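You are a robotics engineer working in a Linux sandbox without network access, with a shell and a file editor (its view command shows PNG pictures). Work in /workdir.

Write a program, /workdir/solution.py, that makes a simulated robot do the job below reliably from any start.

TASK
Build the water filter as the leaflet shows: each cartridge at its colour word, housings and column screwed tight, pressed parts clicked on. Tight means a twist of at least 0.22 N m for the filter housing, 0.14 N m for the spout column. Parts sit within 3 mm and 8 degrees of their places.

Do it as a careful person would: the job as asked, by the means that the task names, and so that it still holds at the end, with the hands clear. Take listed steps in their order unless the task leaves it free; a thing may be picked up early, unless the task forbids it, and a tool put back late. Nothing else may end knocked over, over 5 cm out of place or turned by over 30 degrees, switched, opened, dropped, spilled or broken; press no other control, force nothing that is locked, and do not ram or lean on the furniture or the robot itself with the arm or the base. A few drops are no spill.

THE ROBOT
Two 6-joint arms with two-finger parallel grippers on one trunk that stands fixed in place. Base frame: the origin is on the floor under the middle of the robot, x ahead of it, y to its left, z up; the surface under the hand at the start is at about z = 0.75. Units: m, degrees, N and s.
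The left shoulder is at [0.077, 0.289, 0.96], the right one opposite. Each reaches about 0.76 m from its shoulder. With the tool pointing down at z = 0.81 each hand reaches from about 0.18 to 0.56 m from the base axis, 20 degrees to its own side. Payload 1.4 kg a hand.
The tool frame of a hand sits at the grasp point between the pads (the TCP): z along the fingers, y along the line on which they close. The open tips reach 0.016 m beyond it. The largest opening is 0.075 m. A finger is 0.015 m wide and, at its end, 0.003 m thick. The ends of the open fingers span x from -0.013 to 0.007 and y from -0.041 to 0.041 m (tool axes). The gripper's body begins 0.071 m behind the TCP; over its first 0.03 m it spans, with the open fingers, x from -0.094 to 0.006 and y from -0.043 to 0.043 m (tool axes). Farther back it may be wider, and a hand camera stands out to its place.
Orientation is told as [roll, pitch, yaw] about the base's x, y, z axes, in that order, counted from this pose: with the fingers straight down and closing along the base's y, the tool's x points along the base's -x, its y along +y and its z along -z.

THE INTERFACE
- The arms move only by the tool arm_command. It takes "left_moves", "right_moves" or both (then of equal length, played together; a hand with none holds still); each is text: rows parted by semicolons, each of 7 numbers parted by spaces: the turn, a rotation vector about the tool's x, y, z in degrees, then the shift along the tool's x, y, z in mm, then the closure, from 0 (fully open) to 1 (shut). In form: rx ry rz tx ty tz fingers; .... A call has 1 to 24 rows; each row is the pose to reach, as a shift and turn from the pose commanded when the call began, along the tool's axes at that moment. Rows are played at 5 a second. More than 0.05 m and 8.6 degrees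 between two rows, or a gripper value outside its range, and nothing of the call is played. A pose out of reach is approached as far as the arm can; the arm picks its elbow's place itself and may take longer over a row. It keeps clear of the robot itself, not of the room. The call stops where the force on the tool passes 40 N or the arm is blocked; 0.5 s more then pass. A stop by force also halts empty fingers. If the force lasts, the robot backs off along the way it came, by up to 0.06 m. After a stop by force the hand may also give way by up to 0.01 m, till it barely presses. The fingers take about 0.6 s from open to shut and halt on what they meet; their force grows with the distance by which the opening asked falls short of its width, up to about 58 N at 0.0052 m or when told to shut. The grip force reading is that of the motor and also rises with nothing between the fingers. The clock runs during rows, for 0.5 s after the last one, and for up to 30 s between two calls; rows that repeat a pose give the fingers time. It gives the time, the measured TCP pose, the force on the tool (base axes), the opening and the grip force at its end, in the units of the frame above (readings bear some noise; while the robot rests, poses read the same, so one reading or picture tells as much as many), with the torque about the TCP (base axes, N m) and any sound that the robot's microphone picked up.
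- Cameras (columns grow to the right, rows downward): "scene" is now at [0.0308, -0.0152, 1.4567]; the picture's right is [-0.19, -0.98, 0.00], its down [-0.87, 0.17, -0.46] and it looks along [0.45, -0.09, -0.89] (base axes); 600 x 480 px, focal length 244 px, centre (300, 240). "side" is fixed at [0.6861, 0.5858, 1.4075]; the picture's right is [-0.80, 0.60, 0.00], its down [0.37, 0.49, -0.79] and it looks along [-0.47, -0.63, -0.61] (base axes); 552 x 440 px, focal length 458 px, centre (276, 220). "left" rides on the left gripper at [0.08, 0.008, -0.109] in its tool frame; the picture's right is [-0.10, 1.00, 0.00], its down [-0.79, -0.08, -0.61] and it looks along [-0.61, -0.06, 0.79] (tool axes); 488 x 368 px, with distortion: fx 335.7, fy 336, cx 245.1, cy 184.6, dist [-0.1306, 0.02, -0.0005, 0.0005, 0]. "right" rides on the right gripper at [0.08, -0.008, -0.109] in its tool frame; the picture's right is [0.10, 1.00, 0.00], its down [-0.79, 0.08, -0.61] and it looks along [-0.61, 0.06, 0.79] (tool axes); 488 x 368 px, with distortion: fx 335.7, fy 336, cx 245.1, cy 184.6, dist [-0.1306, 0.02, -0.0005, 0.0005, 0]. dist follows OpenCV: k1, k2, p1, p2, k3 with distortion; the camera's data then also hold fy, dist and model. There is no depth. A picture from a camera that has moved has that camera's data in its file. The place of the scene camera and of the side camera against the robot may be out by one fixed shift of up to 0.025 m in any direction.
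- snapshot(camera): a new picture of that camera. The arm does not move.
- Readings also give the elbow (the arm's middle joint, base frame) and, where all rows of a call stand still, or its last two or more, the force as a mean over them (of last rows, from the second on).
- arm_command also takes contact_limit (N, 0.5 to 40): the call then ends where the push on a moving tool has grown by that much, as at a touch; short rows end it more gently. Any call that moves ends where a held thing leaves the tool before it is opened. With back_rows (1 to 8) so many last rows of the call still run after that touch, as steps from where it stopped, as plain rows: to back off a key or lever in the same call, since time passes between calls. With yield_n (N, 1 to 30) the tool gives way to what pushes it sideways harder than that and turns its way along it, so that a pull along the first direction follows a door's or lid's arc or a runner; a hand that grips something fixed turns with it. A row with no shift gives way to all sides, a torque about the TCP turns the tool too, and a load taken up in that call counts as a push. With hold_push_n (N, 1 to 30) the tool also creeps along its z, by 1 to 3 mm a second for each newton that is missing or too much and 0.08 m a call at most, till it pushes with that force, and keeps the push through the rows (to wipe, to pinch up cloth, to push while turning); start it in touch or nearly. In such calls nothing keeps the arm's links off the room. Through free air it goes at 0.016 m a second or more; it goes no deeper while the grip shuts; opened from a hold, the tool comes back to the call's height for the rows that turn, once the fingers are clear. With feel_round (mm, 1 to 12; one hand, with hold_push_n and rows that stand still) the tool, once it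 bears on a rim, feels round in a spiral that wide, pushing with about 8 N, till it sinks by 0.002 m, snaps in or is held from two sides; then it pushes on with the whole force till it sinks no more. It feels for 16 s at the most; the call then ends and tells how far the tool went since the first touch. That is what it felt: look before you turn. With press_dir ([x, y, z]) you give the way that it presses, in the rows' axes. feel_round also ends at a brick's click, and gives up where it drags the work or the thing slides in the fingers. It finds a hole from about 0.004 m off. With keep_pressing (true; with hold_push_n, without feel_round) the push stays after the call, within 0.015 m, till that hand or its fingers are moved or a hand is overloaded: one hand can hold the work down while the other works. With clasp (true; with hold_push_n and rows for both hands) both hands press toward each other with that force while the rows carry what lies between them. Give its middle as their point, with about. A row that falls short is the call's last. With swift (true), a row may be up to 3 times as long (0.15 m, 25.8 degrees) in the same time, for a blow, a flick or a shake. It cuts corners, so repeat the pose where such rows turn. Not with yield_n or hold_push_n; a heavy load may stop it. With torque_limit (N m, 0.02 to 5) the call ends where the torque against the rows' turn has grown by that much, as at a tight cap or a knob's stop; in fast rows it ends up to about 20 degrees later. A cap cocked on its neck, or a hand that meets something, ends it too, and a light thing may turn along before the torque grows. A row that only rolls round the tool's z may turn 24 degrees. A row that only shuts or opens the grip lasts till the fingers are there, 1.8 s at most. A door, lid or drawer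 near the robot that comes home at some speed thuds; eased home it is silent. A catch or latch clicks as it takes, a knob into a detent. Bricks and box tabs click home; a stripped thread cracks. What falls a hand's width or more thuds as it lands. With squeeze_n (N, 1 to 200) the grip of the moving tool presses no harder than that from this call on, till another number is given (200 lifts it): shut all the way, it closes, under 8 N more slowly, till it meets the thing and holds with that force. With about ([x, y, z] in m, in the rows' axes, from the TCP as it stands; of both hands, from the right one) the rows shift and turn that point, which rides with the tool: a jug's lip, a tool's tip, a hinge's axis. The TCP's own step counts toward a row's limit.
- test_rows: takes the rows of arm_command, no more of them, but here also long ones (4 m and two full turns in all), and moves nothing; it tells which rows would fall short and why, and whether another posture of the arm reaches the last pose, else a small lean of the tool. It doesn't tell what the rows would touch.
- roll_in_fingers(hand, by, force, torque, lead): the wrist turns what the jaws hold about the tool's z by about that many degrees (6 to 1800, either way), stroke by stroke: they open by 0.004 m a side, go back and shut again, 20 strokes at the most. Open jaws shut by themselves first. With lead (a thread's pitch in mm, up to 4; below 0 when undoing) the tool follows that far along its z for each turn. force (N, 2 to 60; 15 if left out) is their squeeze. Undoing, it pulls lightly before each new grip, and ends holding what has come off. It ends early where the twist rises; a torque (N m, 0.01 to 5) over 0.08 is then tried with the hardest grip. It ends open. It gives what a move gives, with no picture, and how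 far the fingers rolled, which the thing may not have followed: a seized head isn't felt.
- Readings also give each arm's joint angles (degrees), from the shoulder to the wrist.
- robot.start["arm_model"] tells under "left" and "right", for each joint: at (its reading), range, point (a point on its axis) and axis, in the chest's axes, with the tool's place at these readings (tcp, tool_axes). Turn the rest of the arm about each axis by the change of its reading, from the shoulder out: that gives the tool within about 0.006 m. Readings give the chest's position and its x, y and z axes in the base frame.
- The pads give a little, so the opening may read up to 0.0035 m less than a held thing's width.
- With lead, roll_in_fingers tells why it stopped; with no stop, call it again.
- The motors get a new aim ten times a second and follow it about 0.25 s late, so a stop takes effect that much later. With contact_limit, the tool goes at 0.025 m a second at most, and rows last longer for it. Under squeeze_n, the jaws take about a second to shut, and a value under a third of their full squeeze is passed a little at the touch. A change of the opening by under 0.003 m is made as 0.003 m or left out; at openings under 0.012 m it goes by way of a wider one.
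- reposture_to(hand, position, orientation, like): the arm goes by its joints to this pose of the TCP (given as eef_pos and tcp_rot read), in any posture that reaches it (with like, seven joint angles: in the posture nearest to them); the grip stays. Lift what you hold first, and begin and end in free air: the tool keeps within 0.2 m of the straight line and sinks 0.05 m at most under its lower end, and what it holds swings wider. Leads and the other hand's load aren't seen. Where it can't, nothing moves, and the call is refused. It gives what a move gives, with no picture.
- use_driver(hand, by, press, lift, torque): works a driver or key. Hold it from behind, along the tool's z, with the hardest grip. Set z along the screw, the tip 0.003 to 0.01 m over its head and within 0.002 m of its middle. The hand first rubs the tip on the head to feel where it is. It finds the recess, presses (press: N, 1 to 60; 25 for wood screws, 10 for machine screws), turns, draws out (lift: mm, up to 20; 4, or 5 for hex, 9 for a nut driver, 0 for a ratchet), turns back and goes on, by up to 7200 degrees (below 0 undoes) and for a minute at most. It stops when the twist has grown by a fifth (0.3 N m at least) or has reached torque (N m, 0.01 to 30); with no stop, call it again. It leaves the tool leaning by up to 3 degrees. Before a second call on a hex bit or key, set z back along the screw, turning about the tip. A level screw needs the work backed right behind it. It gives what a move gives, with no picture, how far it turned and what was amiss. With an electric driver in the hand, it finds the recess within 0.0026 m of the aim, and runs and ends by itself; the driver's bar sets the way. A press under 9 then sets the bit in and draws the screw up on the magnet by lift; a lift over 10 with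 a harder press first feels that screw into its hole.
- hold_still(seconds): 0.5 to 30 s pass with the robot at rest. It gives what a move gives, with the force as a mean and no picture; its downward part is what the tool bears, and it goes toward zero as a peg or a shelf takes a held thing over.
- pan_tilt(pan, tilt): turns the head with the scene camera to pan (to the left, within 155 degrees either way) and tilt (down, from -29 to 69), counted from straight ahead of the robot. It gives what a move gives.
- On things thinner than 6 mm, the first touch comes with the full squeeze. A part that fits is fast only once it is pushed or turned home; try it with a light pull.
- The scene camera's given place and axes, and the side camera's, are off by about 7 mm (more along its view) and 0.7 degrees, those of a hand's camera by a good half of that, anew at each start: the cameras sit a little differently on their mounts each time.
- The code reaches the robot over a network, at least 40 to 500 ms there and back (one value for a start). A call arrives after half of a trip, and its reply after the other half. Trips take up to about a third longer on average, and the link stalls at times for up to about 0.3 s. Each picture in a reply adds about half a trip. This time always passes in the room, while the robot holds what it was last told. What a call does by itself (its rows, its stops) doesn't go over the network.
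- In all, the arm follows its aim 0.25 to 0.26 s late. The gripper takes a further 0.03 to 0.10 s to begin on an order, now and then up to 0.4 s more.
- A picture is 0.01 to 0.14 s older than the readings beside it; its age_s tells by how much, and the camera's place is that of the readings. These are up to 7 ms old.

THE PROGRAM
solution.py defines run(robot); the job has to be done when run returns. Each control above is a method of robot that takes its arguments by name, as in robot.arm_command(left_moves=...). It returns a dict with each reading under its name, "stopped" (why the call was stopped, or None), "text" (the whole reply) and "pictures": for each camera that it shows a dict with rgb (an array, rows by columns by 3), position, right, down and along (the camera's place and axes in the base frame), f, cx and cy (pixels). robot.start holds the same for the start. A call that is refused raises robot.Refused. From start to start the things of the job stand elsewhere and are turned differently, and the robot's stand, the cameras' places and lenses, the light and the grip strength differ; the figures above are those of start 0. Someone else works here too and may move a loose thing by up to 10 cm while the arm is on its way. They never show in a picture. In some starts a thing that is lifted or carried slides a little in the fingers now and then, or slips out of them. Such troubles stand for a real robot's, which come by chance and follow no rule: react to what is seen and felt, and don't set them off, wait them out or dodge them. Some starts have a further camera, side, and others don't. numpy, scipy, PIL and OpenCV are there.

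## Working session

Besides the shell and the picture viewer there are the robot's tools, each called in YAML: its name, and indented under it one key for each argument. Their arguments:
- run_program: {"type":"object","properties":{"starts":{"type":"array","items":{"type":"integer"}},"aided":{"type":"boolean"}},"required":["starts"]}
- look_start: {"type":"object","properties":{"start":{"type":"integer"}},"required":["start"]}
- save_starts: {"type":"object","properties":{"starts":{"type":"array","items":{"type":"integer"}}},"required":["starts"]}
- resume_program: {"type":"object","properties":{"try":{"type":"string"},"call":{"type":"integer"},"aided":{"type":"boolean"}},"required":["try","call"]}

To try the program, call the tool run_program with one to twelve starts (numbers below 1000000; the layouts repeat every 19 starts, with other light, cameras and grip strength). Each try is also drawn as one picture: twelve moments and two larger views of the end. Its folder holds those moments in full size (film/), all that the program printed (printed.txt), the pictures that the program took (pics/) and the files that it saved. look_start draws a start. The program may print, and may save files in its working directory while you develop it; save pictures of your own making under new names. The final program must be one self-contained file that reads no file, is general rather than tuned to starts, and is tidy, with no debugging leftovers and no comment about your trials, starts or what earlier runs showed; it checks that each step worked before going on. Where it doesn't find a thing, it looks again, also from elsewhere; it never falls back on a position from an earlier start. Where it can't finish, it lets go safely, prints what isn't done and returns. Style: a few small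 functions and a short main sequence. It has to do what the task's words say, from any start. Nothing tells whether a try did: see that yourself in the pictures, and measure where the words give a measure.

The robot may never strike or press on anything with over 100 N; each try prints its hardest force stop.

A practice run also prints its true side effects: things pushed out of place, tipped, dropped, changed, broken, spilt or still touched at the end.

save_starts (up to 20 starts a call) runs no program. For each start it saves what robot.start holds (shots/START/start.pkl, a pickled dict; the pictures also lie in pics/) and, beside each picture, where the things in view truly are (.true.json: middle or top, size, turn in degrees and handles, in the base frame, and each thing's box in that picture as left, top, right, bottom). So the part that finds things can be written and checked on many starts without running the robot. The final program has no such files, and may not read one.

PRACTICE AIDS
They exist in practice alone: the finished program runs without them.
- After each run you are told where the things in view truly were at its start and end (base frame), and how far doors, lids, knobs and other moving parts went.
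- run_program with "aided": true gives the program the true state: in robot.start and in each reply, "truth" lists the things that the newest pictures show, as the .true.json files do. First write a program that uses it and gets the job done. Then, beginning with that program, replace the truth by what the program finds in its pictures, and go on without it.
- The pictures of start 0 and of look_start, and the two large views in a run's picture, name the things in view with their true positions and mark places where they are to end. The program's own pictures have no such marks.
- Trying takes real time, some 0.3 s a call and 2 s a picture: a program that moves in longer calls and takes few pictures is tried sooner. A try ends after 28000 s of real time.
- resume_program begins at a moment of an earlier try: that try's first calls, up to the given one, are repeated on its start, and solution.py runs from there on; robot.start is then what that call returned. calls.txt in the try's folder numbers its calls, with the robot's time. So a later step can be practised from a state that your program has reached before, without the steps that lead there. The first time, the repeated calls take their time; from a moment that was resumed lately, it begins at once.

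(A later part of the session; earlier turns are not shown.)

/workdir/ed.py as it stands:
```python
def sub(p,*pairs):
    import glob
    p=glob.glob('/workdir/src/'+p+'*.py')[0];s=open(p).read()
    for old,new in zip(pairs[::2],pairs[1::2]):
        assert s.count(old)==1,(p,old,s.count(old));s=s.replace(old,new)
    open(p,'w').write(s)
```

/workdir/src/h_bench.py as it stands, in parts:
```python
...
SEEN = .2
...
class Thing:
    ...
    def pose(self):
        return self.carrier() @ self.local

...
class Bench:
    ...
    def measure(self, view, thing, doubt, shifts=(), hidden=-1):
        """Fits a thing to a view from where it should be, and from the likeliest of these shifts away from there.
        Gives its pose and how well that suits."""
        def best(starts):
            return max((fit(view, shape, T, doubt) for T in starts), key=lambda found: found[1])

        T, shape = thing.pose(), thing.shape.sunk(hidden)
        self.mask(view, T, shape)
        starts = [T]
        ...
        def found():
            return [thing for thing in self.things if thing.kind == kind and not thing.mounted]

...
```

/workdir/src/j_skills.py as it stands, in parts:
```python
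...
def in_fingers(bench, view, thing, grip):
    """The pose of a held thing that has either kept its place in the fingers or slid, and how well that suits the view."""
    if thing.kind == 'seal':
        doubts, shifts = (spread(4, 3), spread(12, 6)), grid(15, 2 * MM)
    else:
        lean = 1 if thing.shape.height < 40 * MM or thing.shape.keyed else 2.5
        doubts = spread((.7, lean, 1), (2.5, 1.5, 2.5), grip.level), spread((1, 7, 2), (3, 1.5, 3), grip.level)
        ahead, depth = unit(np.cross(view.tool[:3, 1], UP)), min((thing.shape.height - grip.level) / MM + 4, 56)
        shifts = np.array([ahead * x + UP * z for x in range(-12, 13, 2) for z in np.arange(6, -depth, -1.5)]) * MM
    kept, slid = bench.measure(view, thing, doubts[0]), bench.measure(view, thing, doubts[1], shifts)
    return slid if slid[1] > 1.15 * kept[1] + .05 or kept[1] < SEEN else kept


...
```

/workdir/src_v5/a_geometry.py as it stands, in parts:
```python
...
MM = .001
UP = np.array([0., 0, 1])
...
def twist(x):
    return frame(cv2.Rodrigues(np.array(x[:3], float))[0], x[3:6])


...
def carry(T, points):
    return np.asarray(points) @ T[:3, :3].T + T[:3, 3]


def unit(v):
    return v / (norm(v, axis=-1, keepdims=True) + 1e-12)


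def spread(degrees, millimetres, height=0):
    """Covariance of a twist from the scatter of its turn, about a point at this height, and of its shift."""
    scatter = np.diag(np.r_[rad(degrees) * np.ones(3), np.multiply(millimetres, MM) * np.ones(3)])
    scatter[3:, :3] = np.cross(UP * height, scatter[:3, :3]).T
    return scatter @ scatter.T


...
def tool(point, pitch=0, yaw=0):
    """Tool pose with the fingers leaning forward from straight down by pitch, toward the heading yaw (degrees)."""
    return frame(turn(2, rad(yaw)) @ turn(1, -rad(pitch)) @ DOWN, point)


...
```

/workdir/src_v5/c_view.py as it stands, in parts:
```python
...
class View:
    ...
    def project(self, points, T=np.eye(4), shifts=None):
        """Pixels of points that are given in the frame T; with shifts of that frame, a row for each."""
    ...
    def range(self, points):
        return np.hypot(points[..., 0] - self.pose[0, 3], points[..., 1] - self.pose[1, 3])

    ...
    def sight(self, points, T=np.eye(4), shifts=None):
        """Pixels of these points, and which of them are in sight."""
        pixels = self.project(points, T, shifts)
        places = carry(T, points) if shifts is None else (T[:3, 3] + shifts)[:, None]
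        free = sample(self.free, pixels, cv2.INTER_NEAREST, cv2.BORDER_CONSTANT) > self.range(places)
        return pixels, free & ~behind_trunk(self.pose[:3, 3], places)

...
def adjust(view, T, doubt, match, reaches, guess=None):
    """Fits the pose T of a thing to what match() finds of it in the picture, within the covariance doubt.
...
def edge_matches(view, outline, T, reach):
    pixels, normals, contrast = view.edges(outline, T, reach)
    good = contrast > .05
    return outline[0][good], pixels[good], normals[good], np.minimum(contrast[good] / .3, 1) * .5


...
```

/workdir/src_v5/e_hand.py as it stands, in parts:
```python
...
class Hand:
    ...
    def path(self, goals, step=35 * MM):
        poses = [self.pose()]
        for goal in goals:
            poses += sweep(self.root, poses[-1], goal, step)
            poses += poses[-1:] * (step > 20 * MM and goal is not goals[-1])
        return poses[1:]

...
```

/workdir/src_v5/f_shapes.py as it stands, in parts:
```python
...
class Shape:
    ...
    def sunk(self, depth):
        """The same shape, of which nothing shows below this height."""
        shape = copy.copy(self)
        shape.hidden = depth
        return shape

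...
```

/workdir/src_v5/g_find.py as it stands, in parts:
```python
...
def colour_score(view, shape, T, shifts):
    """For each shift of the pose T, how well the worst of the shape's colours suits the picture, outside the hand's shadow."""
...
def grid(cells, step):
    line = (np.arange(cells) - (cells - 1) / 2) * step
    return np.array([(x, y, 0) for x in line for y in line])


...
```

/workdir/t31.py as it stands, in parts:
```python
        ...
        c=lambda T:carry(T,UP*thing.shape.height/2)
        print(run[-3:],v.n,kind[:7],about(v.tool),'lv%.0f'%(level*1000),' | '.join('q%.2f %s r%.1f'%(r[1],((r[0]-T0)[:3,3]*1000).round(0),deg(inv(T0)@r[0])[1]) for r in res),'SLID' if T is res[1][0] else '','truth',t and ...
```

View /workdir/v/a.png

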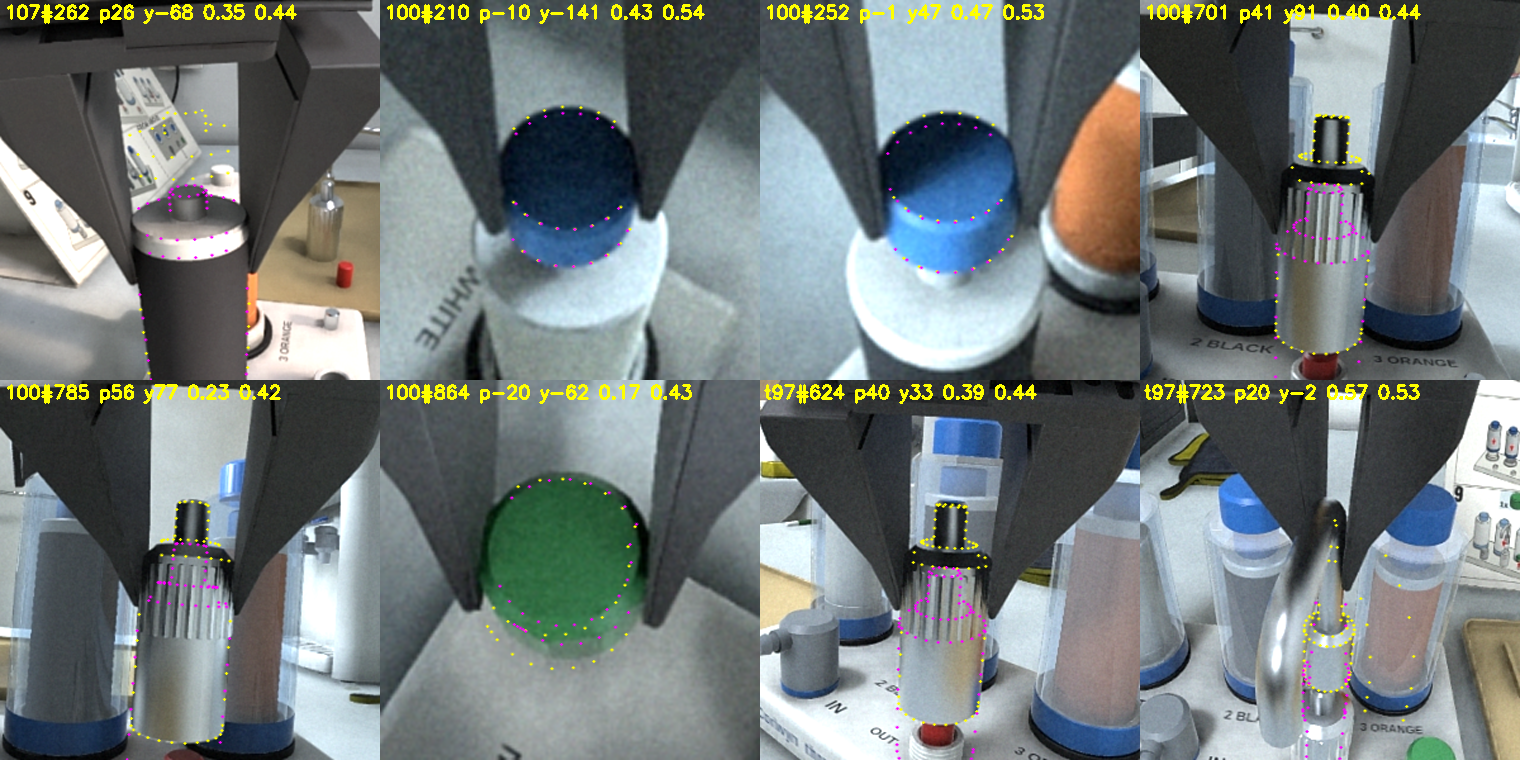

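```bash
cd /workdir; cat > /tmp/e2.py <<'E'
import sys;sys.path.insert(0,'/workdir')
from ed import sub
sub('g_','''def fit(view, shape, T, doubt, reaches=(8, 4, 2)):
    """Fits a shape to a picture from near the pose T. Gives the pose, how well it suits and how much is in sight."""
    def outline(T):
        return shape.outline(carry(inv(T), view.pose[:3, 3]))

    T = T @ twist(adjust(view, T, doubt, lambda T, reach: edge_matches(view, outline(T), T, reach), reaches)[0])
    lines = outline(T)
    pixels, normals, contrast = view.edges(lines, T, 3)
    seen = np.isfinite(contrast)
    misses = ((view.project(lines[0], T) - pixels) * normals).sum(1)
    edges = np.minimum(contrast / .12, 1) * np.exp(-(misses / (.8 + .1 / norm(view.pose[:3, 3] - T[:3, 3]))) ** 2)
    return T, edges[seen].sum() / (seen.sum() + 3) * colour_score(view, shape, T, grid(1, 0))[0], seen.mean()
''','''def agreement(view, shape, T, level=False):
    """How well a shape's edges, or its level ones alone, are met in a picture, and how much of them is in sight."""
    lines = shape.outline(carry(inv(T), view.pose[:3, 3]))
    pixels, normals, contrast = view.edges(lines, T, 3)
    seen = np.isfinite(contrast)
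    if level:
        seen &= abs((normals * unit(view.project(lines[0] + UP * MM, T) - view.project(lines[0], T))).sum(1)) > .6
    misses = ((view.project(lines[0], T) - pixels) * normals).sum(1)
    edges = np.minimum(contrast / .12, 1) * np.exp(-(misses / (.8 + .1 / norm(view.pose[:3, 3] - T[:3, 3]))) ** 2)
    return edges[seen].sum() / (seen.sum() + 3), seen.mean()


def fit(view, shape, T, doubt):
    """Fits a shape to a picture from near the pose T. Gives the pose, how well it suits and how much is in sight."""
    def match(T, reach):
        return edge_matches(view, shape.outline(carry(inv(T), view.pose[:3, 3])), T, reach)

    T = T @ twist(adjust(view, T, doubt, match, (8, 4, 2))[0])
    edges, seen = agreement(view, shape, T)
    return T, edges * colour_score(view, shape, T, grid(1, 0))[0], seen
''')
E
python3 /tmp/e2.py; sed -i "s/'q%.2f %s r%.1f'%(r\[1\],/'q%.2f e%.2f l%.2f %s r%.1f'%(r[1],agreement(v,thing.shape,r[0])[0],agreement(v,thing.shape,r[0],True)[0],/" t31.py; sed -i "s/^        print(run\[-3:\]/        if abs(res[0][0]-res[1][0])[2,3]>.004: print(run[-3:]/" t31.py;  python3 t31.py 025_start107 025_start111 025_start97 025_start100 025_start102 025_start106 023_start38 023_start42 023_start45 023_start47 2>&1 | grep -v "^    #"| cut -c1-190
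```

```text
107 217 black c p27 y-39 lv51 q0.32 e0.40 l0.22 [-0. -1. -2.] r1.5 | q0.54 e0.61 l0.55 [  0.  -2. -27.] r0.8 SLID truth (array([-4., -8.,  2.]), 1) 0.1s
107 262 black c p26 y-68 lv52 q0.35 e0.44 l0.35 [ 0. -0.  0.] r-0.9 | q0.44 e0.62 l0.60 [  1.  -2. -26.] r0.9  truth (array([ -4., -10., -23.]), 0) 0.1s
107 304 black c p29 y9 lv51 q0.27 e0.33 l0.23 [ 1.  0. -2.] r-0.5 | q0.65 e0.70 l0.61 [  1.   2. -25.] r0.7 SLID truth (array([  2., -10.,   0.]), 4) 0.1s
111 376 housing p34 y-25 lv70 q0.01 e0.06 l0.06 [ 0. -0. -1.] r-0.5 | q0.76 e0.78 l0.82 [ -2.   3. -27.] r-0.2 SLID truth (array([ 7.,  7., -0.]), 2) 0.1s
111 381 housing p34 y-25 lv70 q0.01 e0.05 l0.05 [-1.  0. -0.] r0.3 | q0.73 e0.75 l0.75 [ -3.   3. -27.] r0.2 SLID truth (array([8., 8., 1.]), 2) 0.1s
111 386 housing p34 y-2 lv70 q0.00 e0.03 l0.03 [0. 0. 0.] r0.0 | q0.73 e0.74 l0.75 [ -4.  -3. -29.] r-0.1 SLID truth (array([-1.,  9.,  1.]), 3) 0.1s
111 482 housing p26 y-18 lv74 q0.01 e0.06 l0.01 [-1. -0. -0.] r0.5 | q0.70 e0.72 l0.84 [  3.  -1. -21.] r-3.9 SLID truth (array([ 6.,  6., -1.]), 2) 0.1s
111 487 housing p28 y-33 lv74 q0.01 e0.07 l0.04 [-0. -0.  0.] r-0.0 | q0.72 e0.74 l0.84 [  3.  -2. -20.] r-3.9 SLID truth (array([5., 5., 1.]), 4) 0.1s
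111 492 housing p28 y6 lv74 q0.02 e0.14 l0.02 [ 0. -1. -0.] r0.0 | q0.75 e0.78 l0.84 [  4.  -0. -20.] r-3.9 SLID truth (array([ 0.,  5., -1.]), 4) 0.1s
111 508 housing p43 y-48 lv68 q0.02 e0.08 l0.03 [0. 0. 0.] r0.0 | q0.70 e0.72 l0.71 [ -2.   2. -36.] r-0.3 SLID truth (array([6., 7., 2.]), 3) 0.1s
111 513 housing p42 y12 lv68 q0.01 e0.03 l0.01 [0. 0. 0.] r0.0 | q0.59 e0.60 l0.57 [-16.  -3. -37.] r5.6 SLID truth (array([11.,  7.,  2.]), 2) 0.1s
111 518 housing p45 y6 lv68 q0.01 e0.04 l0.01 [0. 0. 0.] r-0.0 | q0.45 e0.55 l0.54 [ -9.  -2. -34.] r9.6 SLID truth (array([-19.,   1.,   1.]), 15) 0.1s
t97 175 black c p19 y20 lv48 q0.47 e0.58 l0.40 [0. 0. 0.] r0.4 | q0.53 e0.67 l0.72 [-6. -4.  4.] r0.4  truth (array([ 4., -4.,  1.]), 1) 0.1s
t97 624 column p40 y33 lv36 q0.39 e0.58 l0.48 [-0. -0. -0.] r1.3 | q0.44 e0.44 l0.37 [  0.   0. -21.] r-4.5  truth None 0.1s
t97 723 spout p20 y-2 lv49 q0.57 e0.59 l0.62 [ 1. -0. -1.] r-0.1 | q0.53 e0.53 l0.16 [ -0.   0. -28.] r-4.0  truth None 0.5s
t97 725 spout p20 y-2 lv50 q0.63 e0.69 l0.69 [-1.  0.  2.] r0.6 | q0.58 e0.58 l0.16 [ -4.   0. -18.] r3.1  truth None 0.4s
100 210 cap p-10 y-141 lv3 q0.43 e0.58 l0.58 [-0. -0. -0.] r0.1 | q0.54 e0.71 l0.71 [-2. -1. -7.] r1.0 SLID truth (array([-1.,  6.,  8.]), 1) 0.1s
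100 252 cap p-1 y47 lv2 q0.47 e0.54 l0.50 [ 0. -0. -1.] r-0.2 | q0.53 e0.62 l0.60 [  4.   3. -10.] r1.9  truth (array([-6.,  5.,  1.]), 0) 0.1s
100 701 column p41 y91 lv35 q0.40 e0.65 l0.55 [-0. -2.  1.] r-1.2 | q0.44 e0.44 l0.40 [ -0.  -1. -20.] r-4.7  truth None 0.2s
100 738 column p40 y77 lv34 q0.38 e0.62 l0.52 [-0. -2.  1.] r-0.2 | q0.42 e0.42 l0.38 [ -1.  -7. -20.] r-1.3  truth None 0.1s
100 785 column p56 y77 lv37 q0.23 e0.56 l0.41 [ 0.  1. -1.] r0.1 | q0.42 e0.43 l0.40 [ -0.   0. -15.] r-1.6 SLID truth None 0.1s
100 864 knob p-20 y-62 lv4 q0.17 e0.33 l0.28 [1. 2. 1.] r-0.2 | q0.43 e0.63 l0.61 [  4.  -4. -13.] r-7.2 SLID truth None 0.1s
100 866 knob p-27 y-62 lv5 q0.27 e0.53 l0.52 [-2.  2. -0.] r-0.2 | q0.38 e0.63 l0.61 [  1.  -1. -12.] r-0.9 SLID truth None 0.1s
t38 179 column p33 y20 lv35 q0.33 e0.64 l0.58 [ 0. -0. -0.] r0.5 | q0.42 e0.43 l0.35 [ 14.   4. -29.] r-3.5  truth None 0.2s
```

```bash
cd /workdir; cat > /tmp/e3.py <<'E'
import sys;sys.path.insert(0,'/workdir')
from ed import sub
sub('g_','''def fit(view, shape, T, doubt):
    """Fits a shape to a picture from near the pose T. Gives the pose, how well it suits and how much is in sight."""''',
'''def fit(view, shape, T, doubt, guess):
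    """Fits a shape, expected at the pose T, to a picture. Gives the pose, how well it suits and how much is in sight."""''',
'''adjust(view, T, doubt, match, (8, 4, 2))[0]''','''adjust(view, T, doubt, match, (8, 4, 2), guess)[0]''')
sub('h_','''        def best(starts):
            return max((fit(view, shape, T, doubt) for T in starts), key=lambda found: found[1])

        T, shape = thing.pose(), thing.shape.sunk(hidden)
''','''        def best(guesses):
            return max((fit(view, shape, thing.pose(), doubt, guess) for guess in guesses), key=lambda found: found[1])

        T, shape = thing.pose(), thing.shape.sunk(hidden)
''')
sub('j_','''    if thing.kind == 'seal':
        doubts, shifts = (spread(4, 3), spread(12, 6)), grid(15, 2 * MM)
    else:
        lean = 1 if thing.shape.height < 40 * MM or thing.shape.keyed else 2.5
        doubts = spread((.7, lean, 1), (2.5, 1.5, 2.5), grip.level), spread((1, 7, 2), (3, 1.5, 3), grip.level)
        ahead, depth = unit(np.cross(view.tool[:3, 1], UP)), min((thing.shape.height - grip.level) / MM + 4, 56)
        shifts = np.array([ahead * x + UP * z for x in range(-12, 13, 2) for z in np.arange(6, -depth, -1.5)]) * MM
    kept, slid = bench.measure(view, thing, doubts[0]), bench.measure(view, thing, doubts[1], shifts)
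    return slid if slid[1] > 1.15 * kept[1] + .05 or kept[1] < SEEN else kept
''','''    def shifts(depth):
        ahead = unit(np.cross(view.tool[:3, 1], UP))
        return np.array([ahead * x + UP * z for x in np.arange(-7.5, 8, 1.5) for z in np.arange(1.5, -depth, -1.5)]) * MM

    if thing.kind == 'seal':
        kept, slid = bench.measure(view, thing, spread(4, 3)), bench.measure(view, thing, spread(12, 7), grid(15, 2 * MM))
        return slid if slid[1] > 1.35 * kept[1] or kept[1] < SEEN else kept
    tall, turning = thing.shape.height > 40 * MM, 8 if thing.shape.keyed else .1
    lean, depth = (2.5, min((thing.shape.height - grip.level) / MM, 54)) if tall else (1, 5)
    kept = bench.measure(view, thing, spread((.7, 1 if thing.shape.keyed else lean, turning), (2.5, 1.5, 2), grip.level), shifts(2))
    slid = bench.measure(view, thing, spread((1, 7, turning), (3, 1.5, depth / 2), grip.level), shifts(depth))
    gain = np.subtract(*(agreement(view, thing.shape, T, level=True)[0] for T, _ in (slid, kept)))
    return slid if gain > .15 and slid[1] > kept[1] or kept[1] < SEEN and gain > 0 else kept
''')
E
python3 /tmp/e3.py; sed -i "s/if abs(res\[0\]\[0\]-res\[1\]\[0\])\[2,3\]>.004:/if abs(res[0][0]-res[1][0])[2,3]>.004 or T is res[1][0] or q<.35 or abs(T-T0)[:3,3].max()>.003:/" t31.py;  python3 t31.py 025_start107 025_start111 025_start97 025_start100 025_start102 025_start106 023_start38 023_start42 023_start45 023_start47 2>&1 | grep -v "^    #"| cut -c1-190 | sed 's/array//'
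```

```text
107 217 black c p27 y-39 lv51 q0.37 e0.46 l0.33 [ 0. -1. -4.] r0.1 | q0.53 e0.61 l0.55 [  0.  -2. -27.] r0.9 SLID truth (([-4., -7.,  2.]), 1) 0.2s
107 262 black c p26 y-68 lv52 q0.35 e0.45 l0.35 [ 0. -1.  0.] r-0.8 | q0.44 e0.62 l0.61 [  1.  -2. -26.] r0.1 SLID truth (([-5., -8.,  3.]), 0) 0.2s
107 304 black c p29 y9 lv51 q0.33 e0.41 l0.33 [-0. -0. -1.] r1.8 | q0.65 e0.70 l0.61 [  1.   2. -25.] r0.8 SLID truth (([  2., -10.,   0.]), 4) 0.2s
107 320 black c p27 y-8 lv51 q0.49 e0.61 l0.65 [-4. -0. -3.] r1.5 | q0.49 e0.61 l0.65 [-4. -0. -4.] r1.5  truth (([-1., -8., -0.]), 0) 0.2s
107 369 black c p28 y-83 lv53 q0.62 e0.77 l0.67 [ 2. -7. -1.] r-1.3 | q0.62 e0.77 l0.66 [ 2. -7. -1.] r-1.3  truth (([-5., -9., -0.]), 1) 0.2s
111 210 cap p35 y23 lv13 q0.78 e0.88 l0.86 [3. 2. 2.] r-0.2 | q0.78 e0.88 l0.86 [4. 2. 2.] r-0.4  truth (([7., 6., 3.]), 1) 0.2s
111 376 housing p34 y-25 lv70 q0.01 e0.07 l0.05 [ 1. -1. -1.] r-0.9 | q0.77 e0.79 l0.80 [ -1.   2. -27.] r-0.5 SLID truth (([6., 8., 0.]), 2) 0.2s
111 381 housing p34 y-25 lv70 q0.01 e0.06 l0.05 [-1.  0. -0.] r0.3 | q0.73 e0.75 l0.75 [ -2.   2. -27.] r-0.2 SLID truth (([7., 8., 1.]), 2) 0.2s
111 386 housing p34 y-2 lv70 q0.00 e0.03 l0.03 [0. 0. 0.] r0.0 | q0.73 e0.75 l0.76 [ -3.  -3. -29.] r-0.3 SLID truth (([-1.,  9.,  1.]), 3) 0.2s
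111 482 housing p26 y-18 lv74 q0.01 e0.05 l0.01 [-1. -0. -0.] r0.5 | q0.70 e0.73 l0.85 [  3.  -1. -20.] r-3.8 SLID truth (([ 6.,  6., -1.]), 2) 0.2s
111 487 housing p28 y-33 lv74 q0.04 e0.15 l0.17 [ 0. -1. -2.] r-1.1 | q0.72 e0.74 l0.83 [  3.  -2. -20.] r-3.8 SLID truth (([5., 5., 0.]), 4) 0.2s
111 492 housing p28 y6 lv74 q0.02 e0.15 l0.03 [ 0. -1. -0.] r0.0 | q0.76 e0.79 l0.83 [  4.  -0. -20.] r-3.9 SLID truth (([ 0.,  5., -1.]), 4) 0.2s
111 508 housing p43 y-48 lv68 q0.02 e0.08 l0.03 [0. 0. 0.] r0.0 | q0.71 e0.72 l0.71 [ -1.   1. -36.] r-0.8 SLID truth (([5., 8., 2.]), 3) 0.2s
111 513 housing p42 y12 lv68 q0.01 e0.03 l0.01 [0. 0. 0.] r0.0 | q0.73 e0.75 l0.75 [ -2.  -1. -36.] r-0.8 SLID truth (([4., 6., 1.]), 2) 0.2s
111 518 housing p45 y6 lv68 q0.01 e0.04 l0.01 [0. 0. 0.] r-0.0 | q0.45 e0.56 l0.54 [ -9.  -2. -34.] r9.5 SLID truth (([-19.,   1.,   1.]), 15) 0.2s
t97 305 cap p25 y20 lv-1 q0.44 e0.51 l0.51 [ 0.  0. -0.] r-0.5 | q0.63 e0.71 l0.71 [ 2.  1. -1.] r-5.6 SLID truth (([ 3., -6.,  1.]), 6) 0.2s
t97 624 column p40 y33 lv36 q0.39 e0.58 l0.48 [-0. -0. -0.] r1.3 | q0.43 e0.44 l0.37 [  0.   0. -22.] r-3.5  truth None 0.3s
t97 723 spout p20 y-2 lv49 q0.58 e0.59 l0.58 [ 1. -0.  0.] r0.3 | q0.58 e0.58 l0.33 [ -3.  -0. -21.] r-1.5  truth None 0.8s
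t97 725 spout p20 y-2 lv50 q0.60 e0.62 l0.55 [-1.  0.  1.] r0.1 | q0.53 e0.53 l0.07 [ -7.  -0. -13.] r-4.9  truth None 0.8s
100 494 housing p35 y-22 lv122 q0.76 e0.78 l0.82 [ 8. -3. -2.] r-2.9 | q0.79 e0.80 l0.83 [10. -3. -2.] r-3.2  truth (([-2.,  5., -1.]), 2) 0.2s
100 524 housing p36 y-20 lv123 q0.68 e0.69 l0.77 [11. -4. -1.] r-4.4 | q0.69 e0.71 l0.78 [12. -5. -1.] r-4.8  truth (([-5.,  3., -1.]), 4) 0.2s
100 552 housing p35 y65 lv114 q0.74 e0.77 l0.77 [ 1.  6. -1.] r-2.2 | q0.75 e0.78 l0.78 [ 1.  7. -1.] r-2.3  truth (([-3.,  7., -2.]), 2) 0.2s
100 701 column p41 y91 lv35 q0.40 e0.64 l0.54 [-0. -2.  1.] r-1.1 | q0.43 e0.43 l0.39 [  0.  -1. -20.] r-3.9  truth None 0.2s
100 738 column p40 y77 lv34 q0.39 e0.63 l0.52 [-0. -1.  1.] r-0.1 | q0.42 e0.42 l0.41 [ -1.  -3. -21.] r-2.9  truth None 0.3s
100 785 column p56 y77 lv37 q0.24 e0.56 l0.41 [ 0.  1. -1.] r-0.0 | q0.43 e0.44 l0.41 [ -0.   1. -15.] r-3.7  truth None 0.2s
100 864 knob p-20 y-62 lv4 q0.22 e0.44 l0.36 [ 0. -0. -2.] r0.1 | q0.30 e0.50 l0.55 [ 0. -0.  0.] r-7.1 SLID truth None 0.2s
100 866 knob p-27 y-62 lv5 q0.32 e0.54 l0.23 [ 0. -0.  0.] r-0.0 | q0.46 e0.55 l0.47 [-1.  1.  0.] r-2.0 SLID truth None 0.2s
102 237 white c p40 y-28 lv49 q0.27 e0.34 l0.33 [-1.  0. -0.] r0.7 | q0.29 e0.36 l0.37 [-3.  1. -0.] r2.4  truth (([22., -2.,  1.]), 3) 0.2s
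102 379 housing p48 y38 lv68 q0.29 e0.36 l0.14 [-2. -1. -1.] r0.6 | q0.33 e0.41 l0.34 [-2. -1. -2.] r1.2 SLID truth (([ 0., -4.,  1.]), 1) 0.2s
102 383 housing p47 y39 lv68 q0.28 e0.35 l0.15 [-1. -1. -1.] r0.4 | q0.33 e0.41 l0.24 [ 1.  0. -3.] r-1.2  truth (([-0., -2., -2.]), 1) 0.2s
102 388 housing p48 y24 lv68 q0.34 e0.42 l0.15 [-1. -1. -1.] r0.2 | q0.39 e0.49 l0.24 [ 0. -0. -3.] r-0.2  truth (([ 0., -3., -3.]), 1) 0.2s
102 392 housing p48 y24 lv68 q0.33 e0.41 l0.16 [-1. -1. -1.] r0.1 | q0.39 e0.49 l0.24 [ 0. -0. -3.] r-0.1  truth (([ 0., -2., -1.]), 1) 0.2s
102 547 housing p54 y-6 lv71 q0.31 e0.39 l0.00 [1. 0. 0.] r0.2 | q0.32 e0.40 l0.00 [0. 1. 1.] r0.6  truth (([ 5., -2., -5.]), 1) 0.2s
102 557 housing p55 y-6 lv71 q0.22 e0.30 l0.00 [ 1.  0. -0.] r-0.3 | q0.23 e0.33 l0.00 [ 1.  0. -1.] r-0.5  truth (([ 4., -3., -4.]), 0) 0.2s
t38 179 column p33 y20 lv35 q0.34 e0.64 l0.59 [ 0. -0. -0.] r0.6 | q0.37 e0.65 l0.63 [ 1. -0.  1.] r-4.9  truth None 0.2s
t38 376 knob p48 y52 lv10 q0.31 e0.47 l0.40 [ 0. -0.  2.] r0.6 | q0.55 e0.83 l0.81 [-0. -1.  0.] r9.6 SLID truth None 0.1s
t45 111 housing p48 y23 lv71 q0.17 e0.28 l0.00 [-0.  0.  1.] r0.5 | q0.16 e0.29 l0.00 [-1. -0.  0.] r0.9  truth (([ 2., -4.,  1.]), 0) 0.2s
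t45 113 housing p51 y23 lv70 q0.22 e0.23 l0.01 [ 0. -0. -0.] r-0.0 | q0.25 e0.26 l0.01 [ 0. -0. -0.] r0.3  truth (([-6., -9., -1.]), 3) 0.2s
t45 175 housing p51 y9 lv70 q0.12 e0.13 l0.00 [-1. -1. -0.] r0.1 | q0.07 e0.24 l0.17 [ 1.  0. -9.] r-0.9 SLID truth (([-8., -6.,  9.]), 4) 0.2s
t45 179 housing p53 y8 lv71 q0.21 e0.23 l0.00 [ 1. -0. -0.] r-0.3 | q0.22 e0.24 l0.00 [-0. -0. -0.] r0.6  truth (([-8., -4., -0.]), 6) 0.1s
t45 237 housing p53 y29 lv71 q0.14 e0.19 l0.01 [-0.  0. -0.] r-0.1 | q0.16 e0.37 l0.32 [ 0.  1. -7.] r0.1 SLID truth (([ -7., -12.,   6.]), 4) 0.1s
t45 428 spout p19 y1 lv41 q0.57 e0.57 l0.00 [ 2.  0. -0.] r0.4 | q0.62 e0.64 l0.58 [2. 1. 2.] r4.1 SLID truth None 0.5s
```

```bash
cd /workdir; for r in runs/025_* runs/023_*; do echo $r; awk '/^MARK/{k=$6" "$7} /peck/{p=$NF} /push 3 /{print k,"peck",p,"push3",$5; } /pushed/{gsub(/[][]/,"");print k,"peck",p,"pushed",$NF} /eased/{gsub(/[][]/,"");print "eased",$NF} /thread height/{print k,"peck",p,"thr",$3,$5} /MISHAP/{print "!!"substr($0,10,30)}' $r/dev.txt | sed 's/cartridge//;s/cpu//' | tr '\n' ';' | tr -s ' '; echo; done
```

```text
runs/025_start100
white peck 8.1 pushed -1.2;black peck 8.7 pushed -1.5;orange peck 5.9 pushed -0.7;cap peck 5.8 pushed -2.8;cap peck 5.2 pushed -0.2;cap peck 7.0 pushed 0.5;housing peck 1.2 thr 8.9 4.6;housing peck 1.3 thr 8.7 7.6;housing peck 1.4 thr 8.0 0.6;!!the base was not found;!!the base was not found;housing peck -1.7 thr 11.8 3.0;strainer peck 7.2 pushed 2.1;limiter peck 5.1 pushed 1.1;elbow peck 7.0 push3 0.7;eased -0.9;!!the column did not go in;!!the column did not go in;column peck 4.7 thr 4.1 2.0;knob peck 5.2 push3 1.4;eased -2.6;spout peck 4.6 push3 8.2;eased 8.7;!!the spout did not click;spout peck 5.3 push3 7.5;eased 8.2;!!the spout did not click;spout peck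 6.1 push3 6.3;eased 6.9;!!the spout did not click;spout peck 5.8 push3 7.3;eased 7.5;!!the spout did not click;spout peck 5.6 push3 7.0;eased 7.6;!!the spout did not click;spout peck 5.1 push3 7.6;eased 8.1;!!the spout did not click;
runs/025_start102
!!the fingers missed the seal;orange peck 6.9 pushed -0.2;black peck 7.8 pushed -1.2;!!the white could not ;!!the white could not ;white peck 8.0 pushed -2.6;cap peck 5.8 pushed -2.1;cap peck 7.2 pushed -0.7;cap peck 4.5 pushed -0.9;!!the housing does not lie well ;housing peck -1.6 thr 11.3 2.0;housing peck 4.3 thr 4.0 1.6;!!the housing was not seen on it;housing peck -3.0 thr 12.4 3.4;!!the housing was not seen on it;!!the housing was not seen on it;!!the housing was not seen on it;!!the housing was not seen on it;!!the housing was not seen on it;!!the housing was not seen on it;
runs/025_start106
orange peck 5.8 pushed -1.3;black peck 9.1 pushed -1.2;!!the fingers missed the white c;white peck 9.7 pushed -1.1;!!no hand can get at the cap;!!no hand can get at the cap;!!the fingers missed the cap;!!the fingers missed the cap;!!the fingers missed the cap;!!the fingers missed the cap;
runs/025_start107
!!stopped in row 3 (right hand):;orange peck 5.8 pushed -0.8;!!the black did not go;!!the black did not go;!!the black did not go;black peck 6.5 pushed -1.1;
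runs/025_start111
orange peck 9.4 pushed -2.2;black peck 4.6 pushed -0.2;white peck 7.9 pushed -0.;cap peck 8.2 pushed 0.2;cap peck 6.8 pushed 0.3;cap peck 4.3 pushed -2.9;housing peck 0.7 thr 9.0 2.7;!!the housing does not lie well ;!!the housing does not lie well ;housing peck -2.3 thr 12.3 1.7;!!the housing does not lie well ;!!the housing does not lie well ;!!the housing does not lie well ;!!the housing does not lie well ;
runs/025_start97
orange peck 4.5 pushed -1.;black peck 5.9 pushed -1.;white peck 6.8 pushed -1.6;!!the cap did not go in;!!the cap did not go in;cap peck 6.4 pushed -1.9;cap peck 6.2 pushed 1.;cap peck 9.8 pushed -1.7;housing peck -0.5 thr 10.5 0.0;housing peck -0.1 thr 9.5 8.7;housing peck 1.6 thr 7.2 3.4;housing peck -2.3 thr 12.3 2.7;strainer peck 5.9 pushed 2.5;limiter peck 6.6 pushed 1.6;elbow peck 5.5 push3 2.6;eased 1.;column peck 6.0 thr 4.3 1.5;knob peck 5.2 push3 1.7;eased 0.4;spout peck 5.8 push3 -2.2;eased -6.1;
runs/023_start38
housing peck 0.7 thr 8.7 -0.7;column peck 6.0 thr 3.5 0.3;knob peck 6.0 push3 0.4,;eased 0.8;!!the knob did not click;!!the knob did not go in;knob peck 4.7 push3 0.9,;eased -0.4;!!the knob did not click;!!the knob did not go in;!!the knob did not go in;knob peck 6.4 push3 -1.2,;eased -0.3;spout peck 10.5 push3 0.6,;eased -1.9;!!the spout did not click;spout peck 9.5 push3 0.0,;eased -2.2;!!the spout did not click;!!the fingers missed the spout;!!the fingers missed the spout;!!the fingers missed the spout;!!the fingers missed the spout;
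runs/023_start42
!!the seal did not lie down roun;!!the seal could not be fetched;!!the seal did not lie down roun;!!the seal did not lie down roun;
runs/023_start45
housing peck 0.6 thr 8.9 19.0;housing peck 0.2 thr 9.2 15.1;housing peck 0.6 thr 9.0 13.5;housing peck 1.1 thr 8.6 14.0;housing peck 0.3 thr 9.2 15.6;housing peck 0.4 thr 9.4 8.8;housing peck 0.6 thr 9.1 16.0;!!the housing did not go in;housing peck 1.6 thr 7.7 18.0;housing peck -0.5 thr 10.4 15.5;housing peck -0.5 thr 10.0 17.4;housing peck -0.1 thr 10.0 14.9;housing peck -0.9 thr 10.3 19.1;housing peck -0.7 thr 10.4 17.9;housing peck -0.7 thr 10.4 17.5;!!the housing did not go in;housing peck 1.1 thr 8.7 0.7;column peck 7.3 thr 3.3 1.8;knob peck 4.4 push3 0.1,;eased 0.3;spout peck 5.4 push3 -0.1,;eased -1.5;
runs/023_start47
!!the base was not seen well eno;!!the base was not found;!!the base was not found;!!the base was not found;!!the base was not found;!!the base was not found;
```

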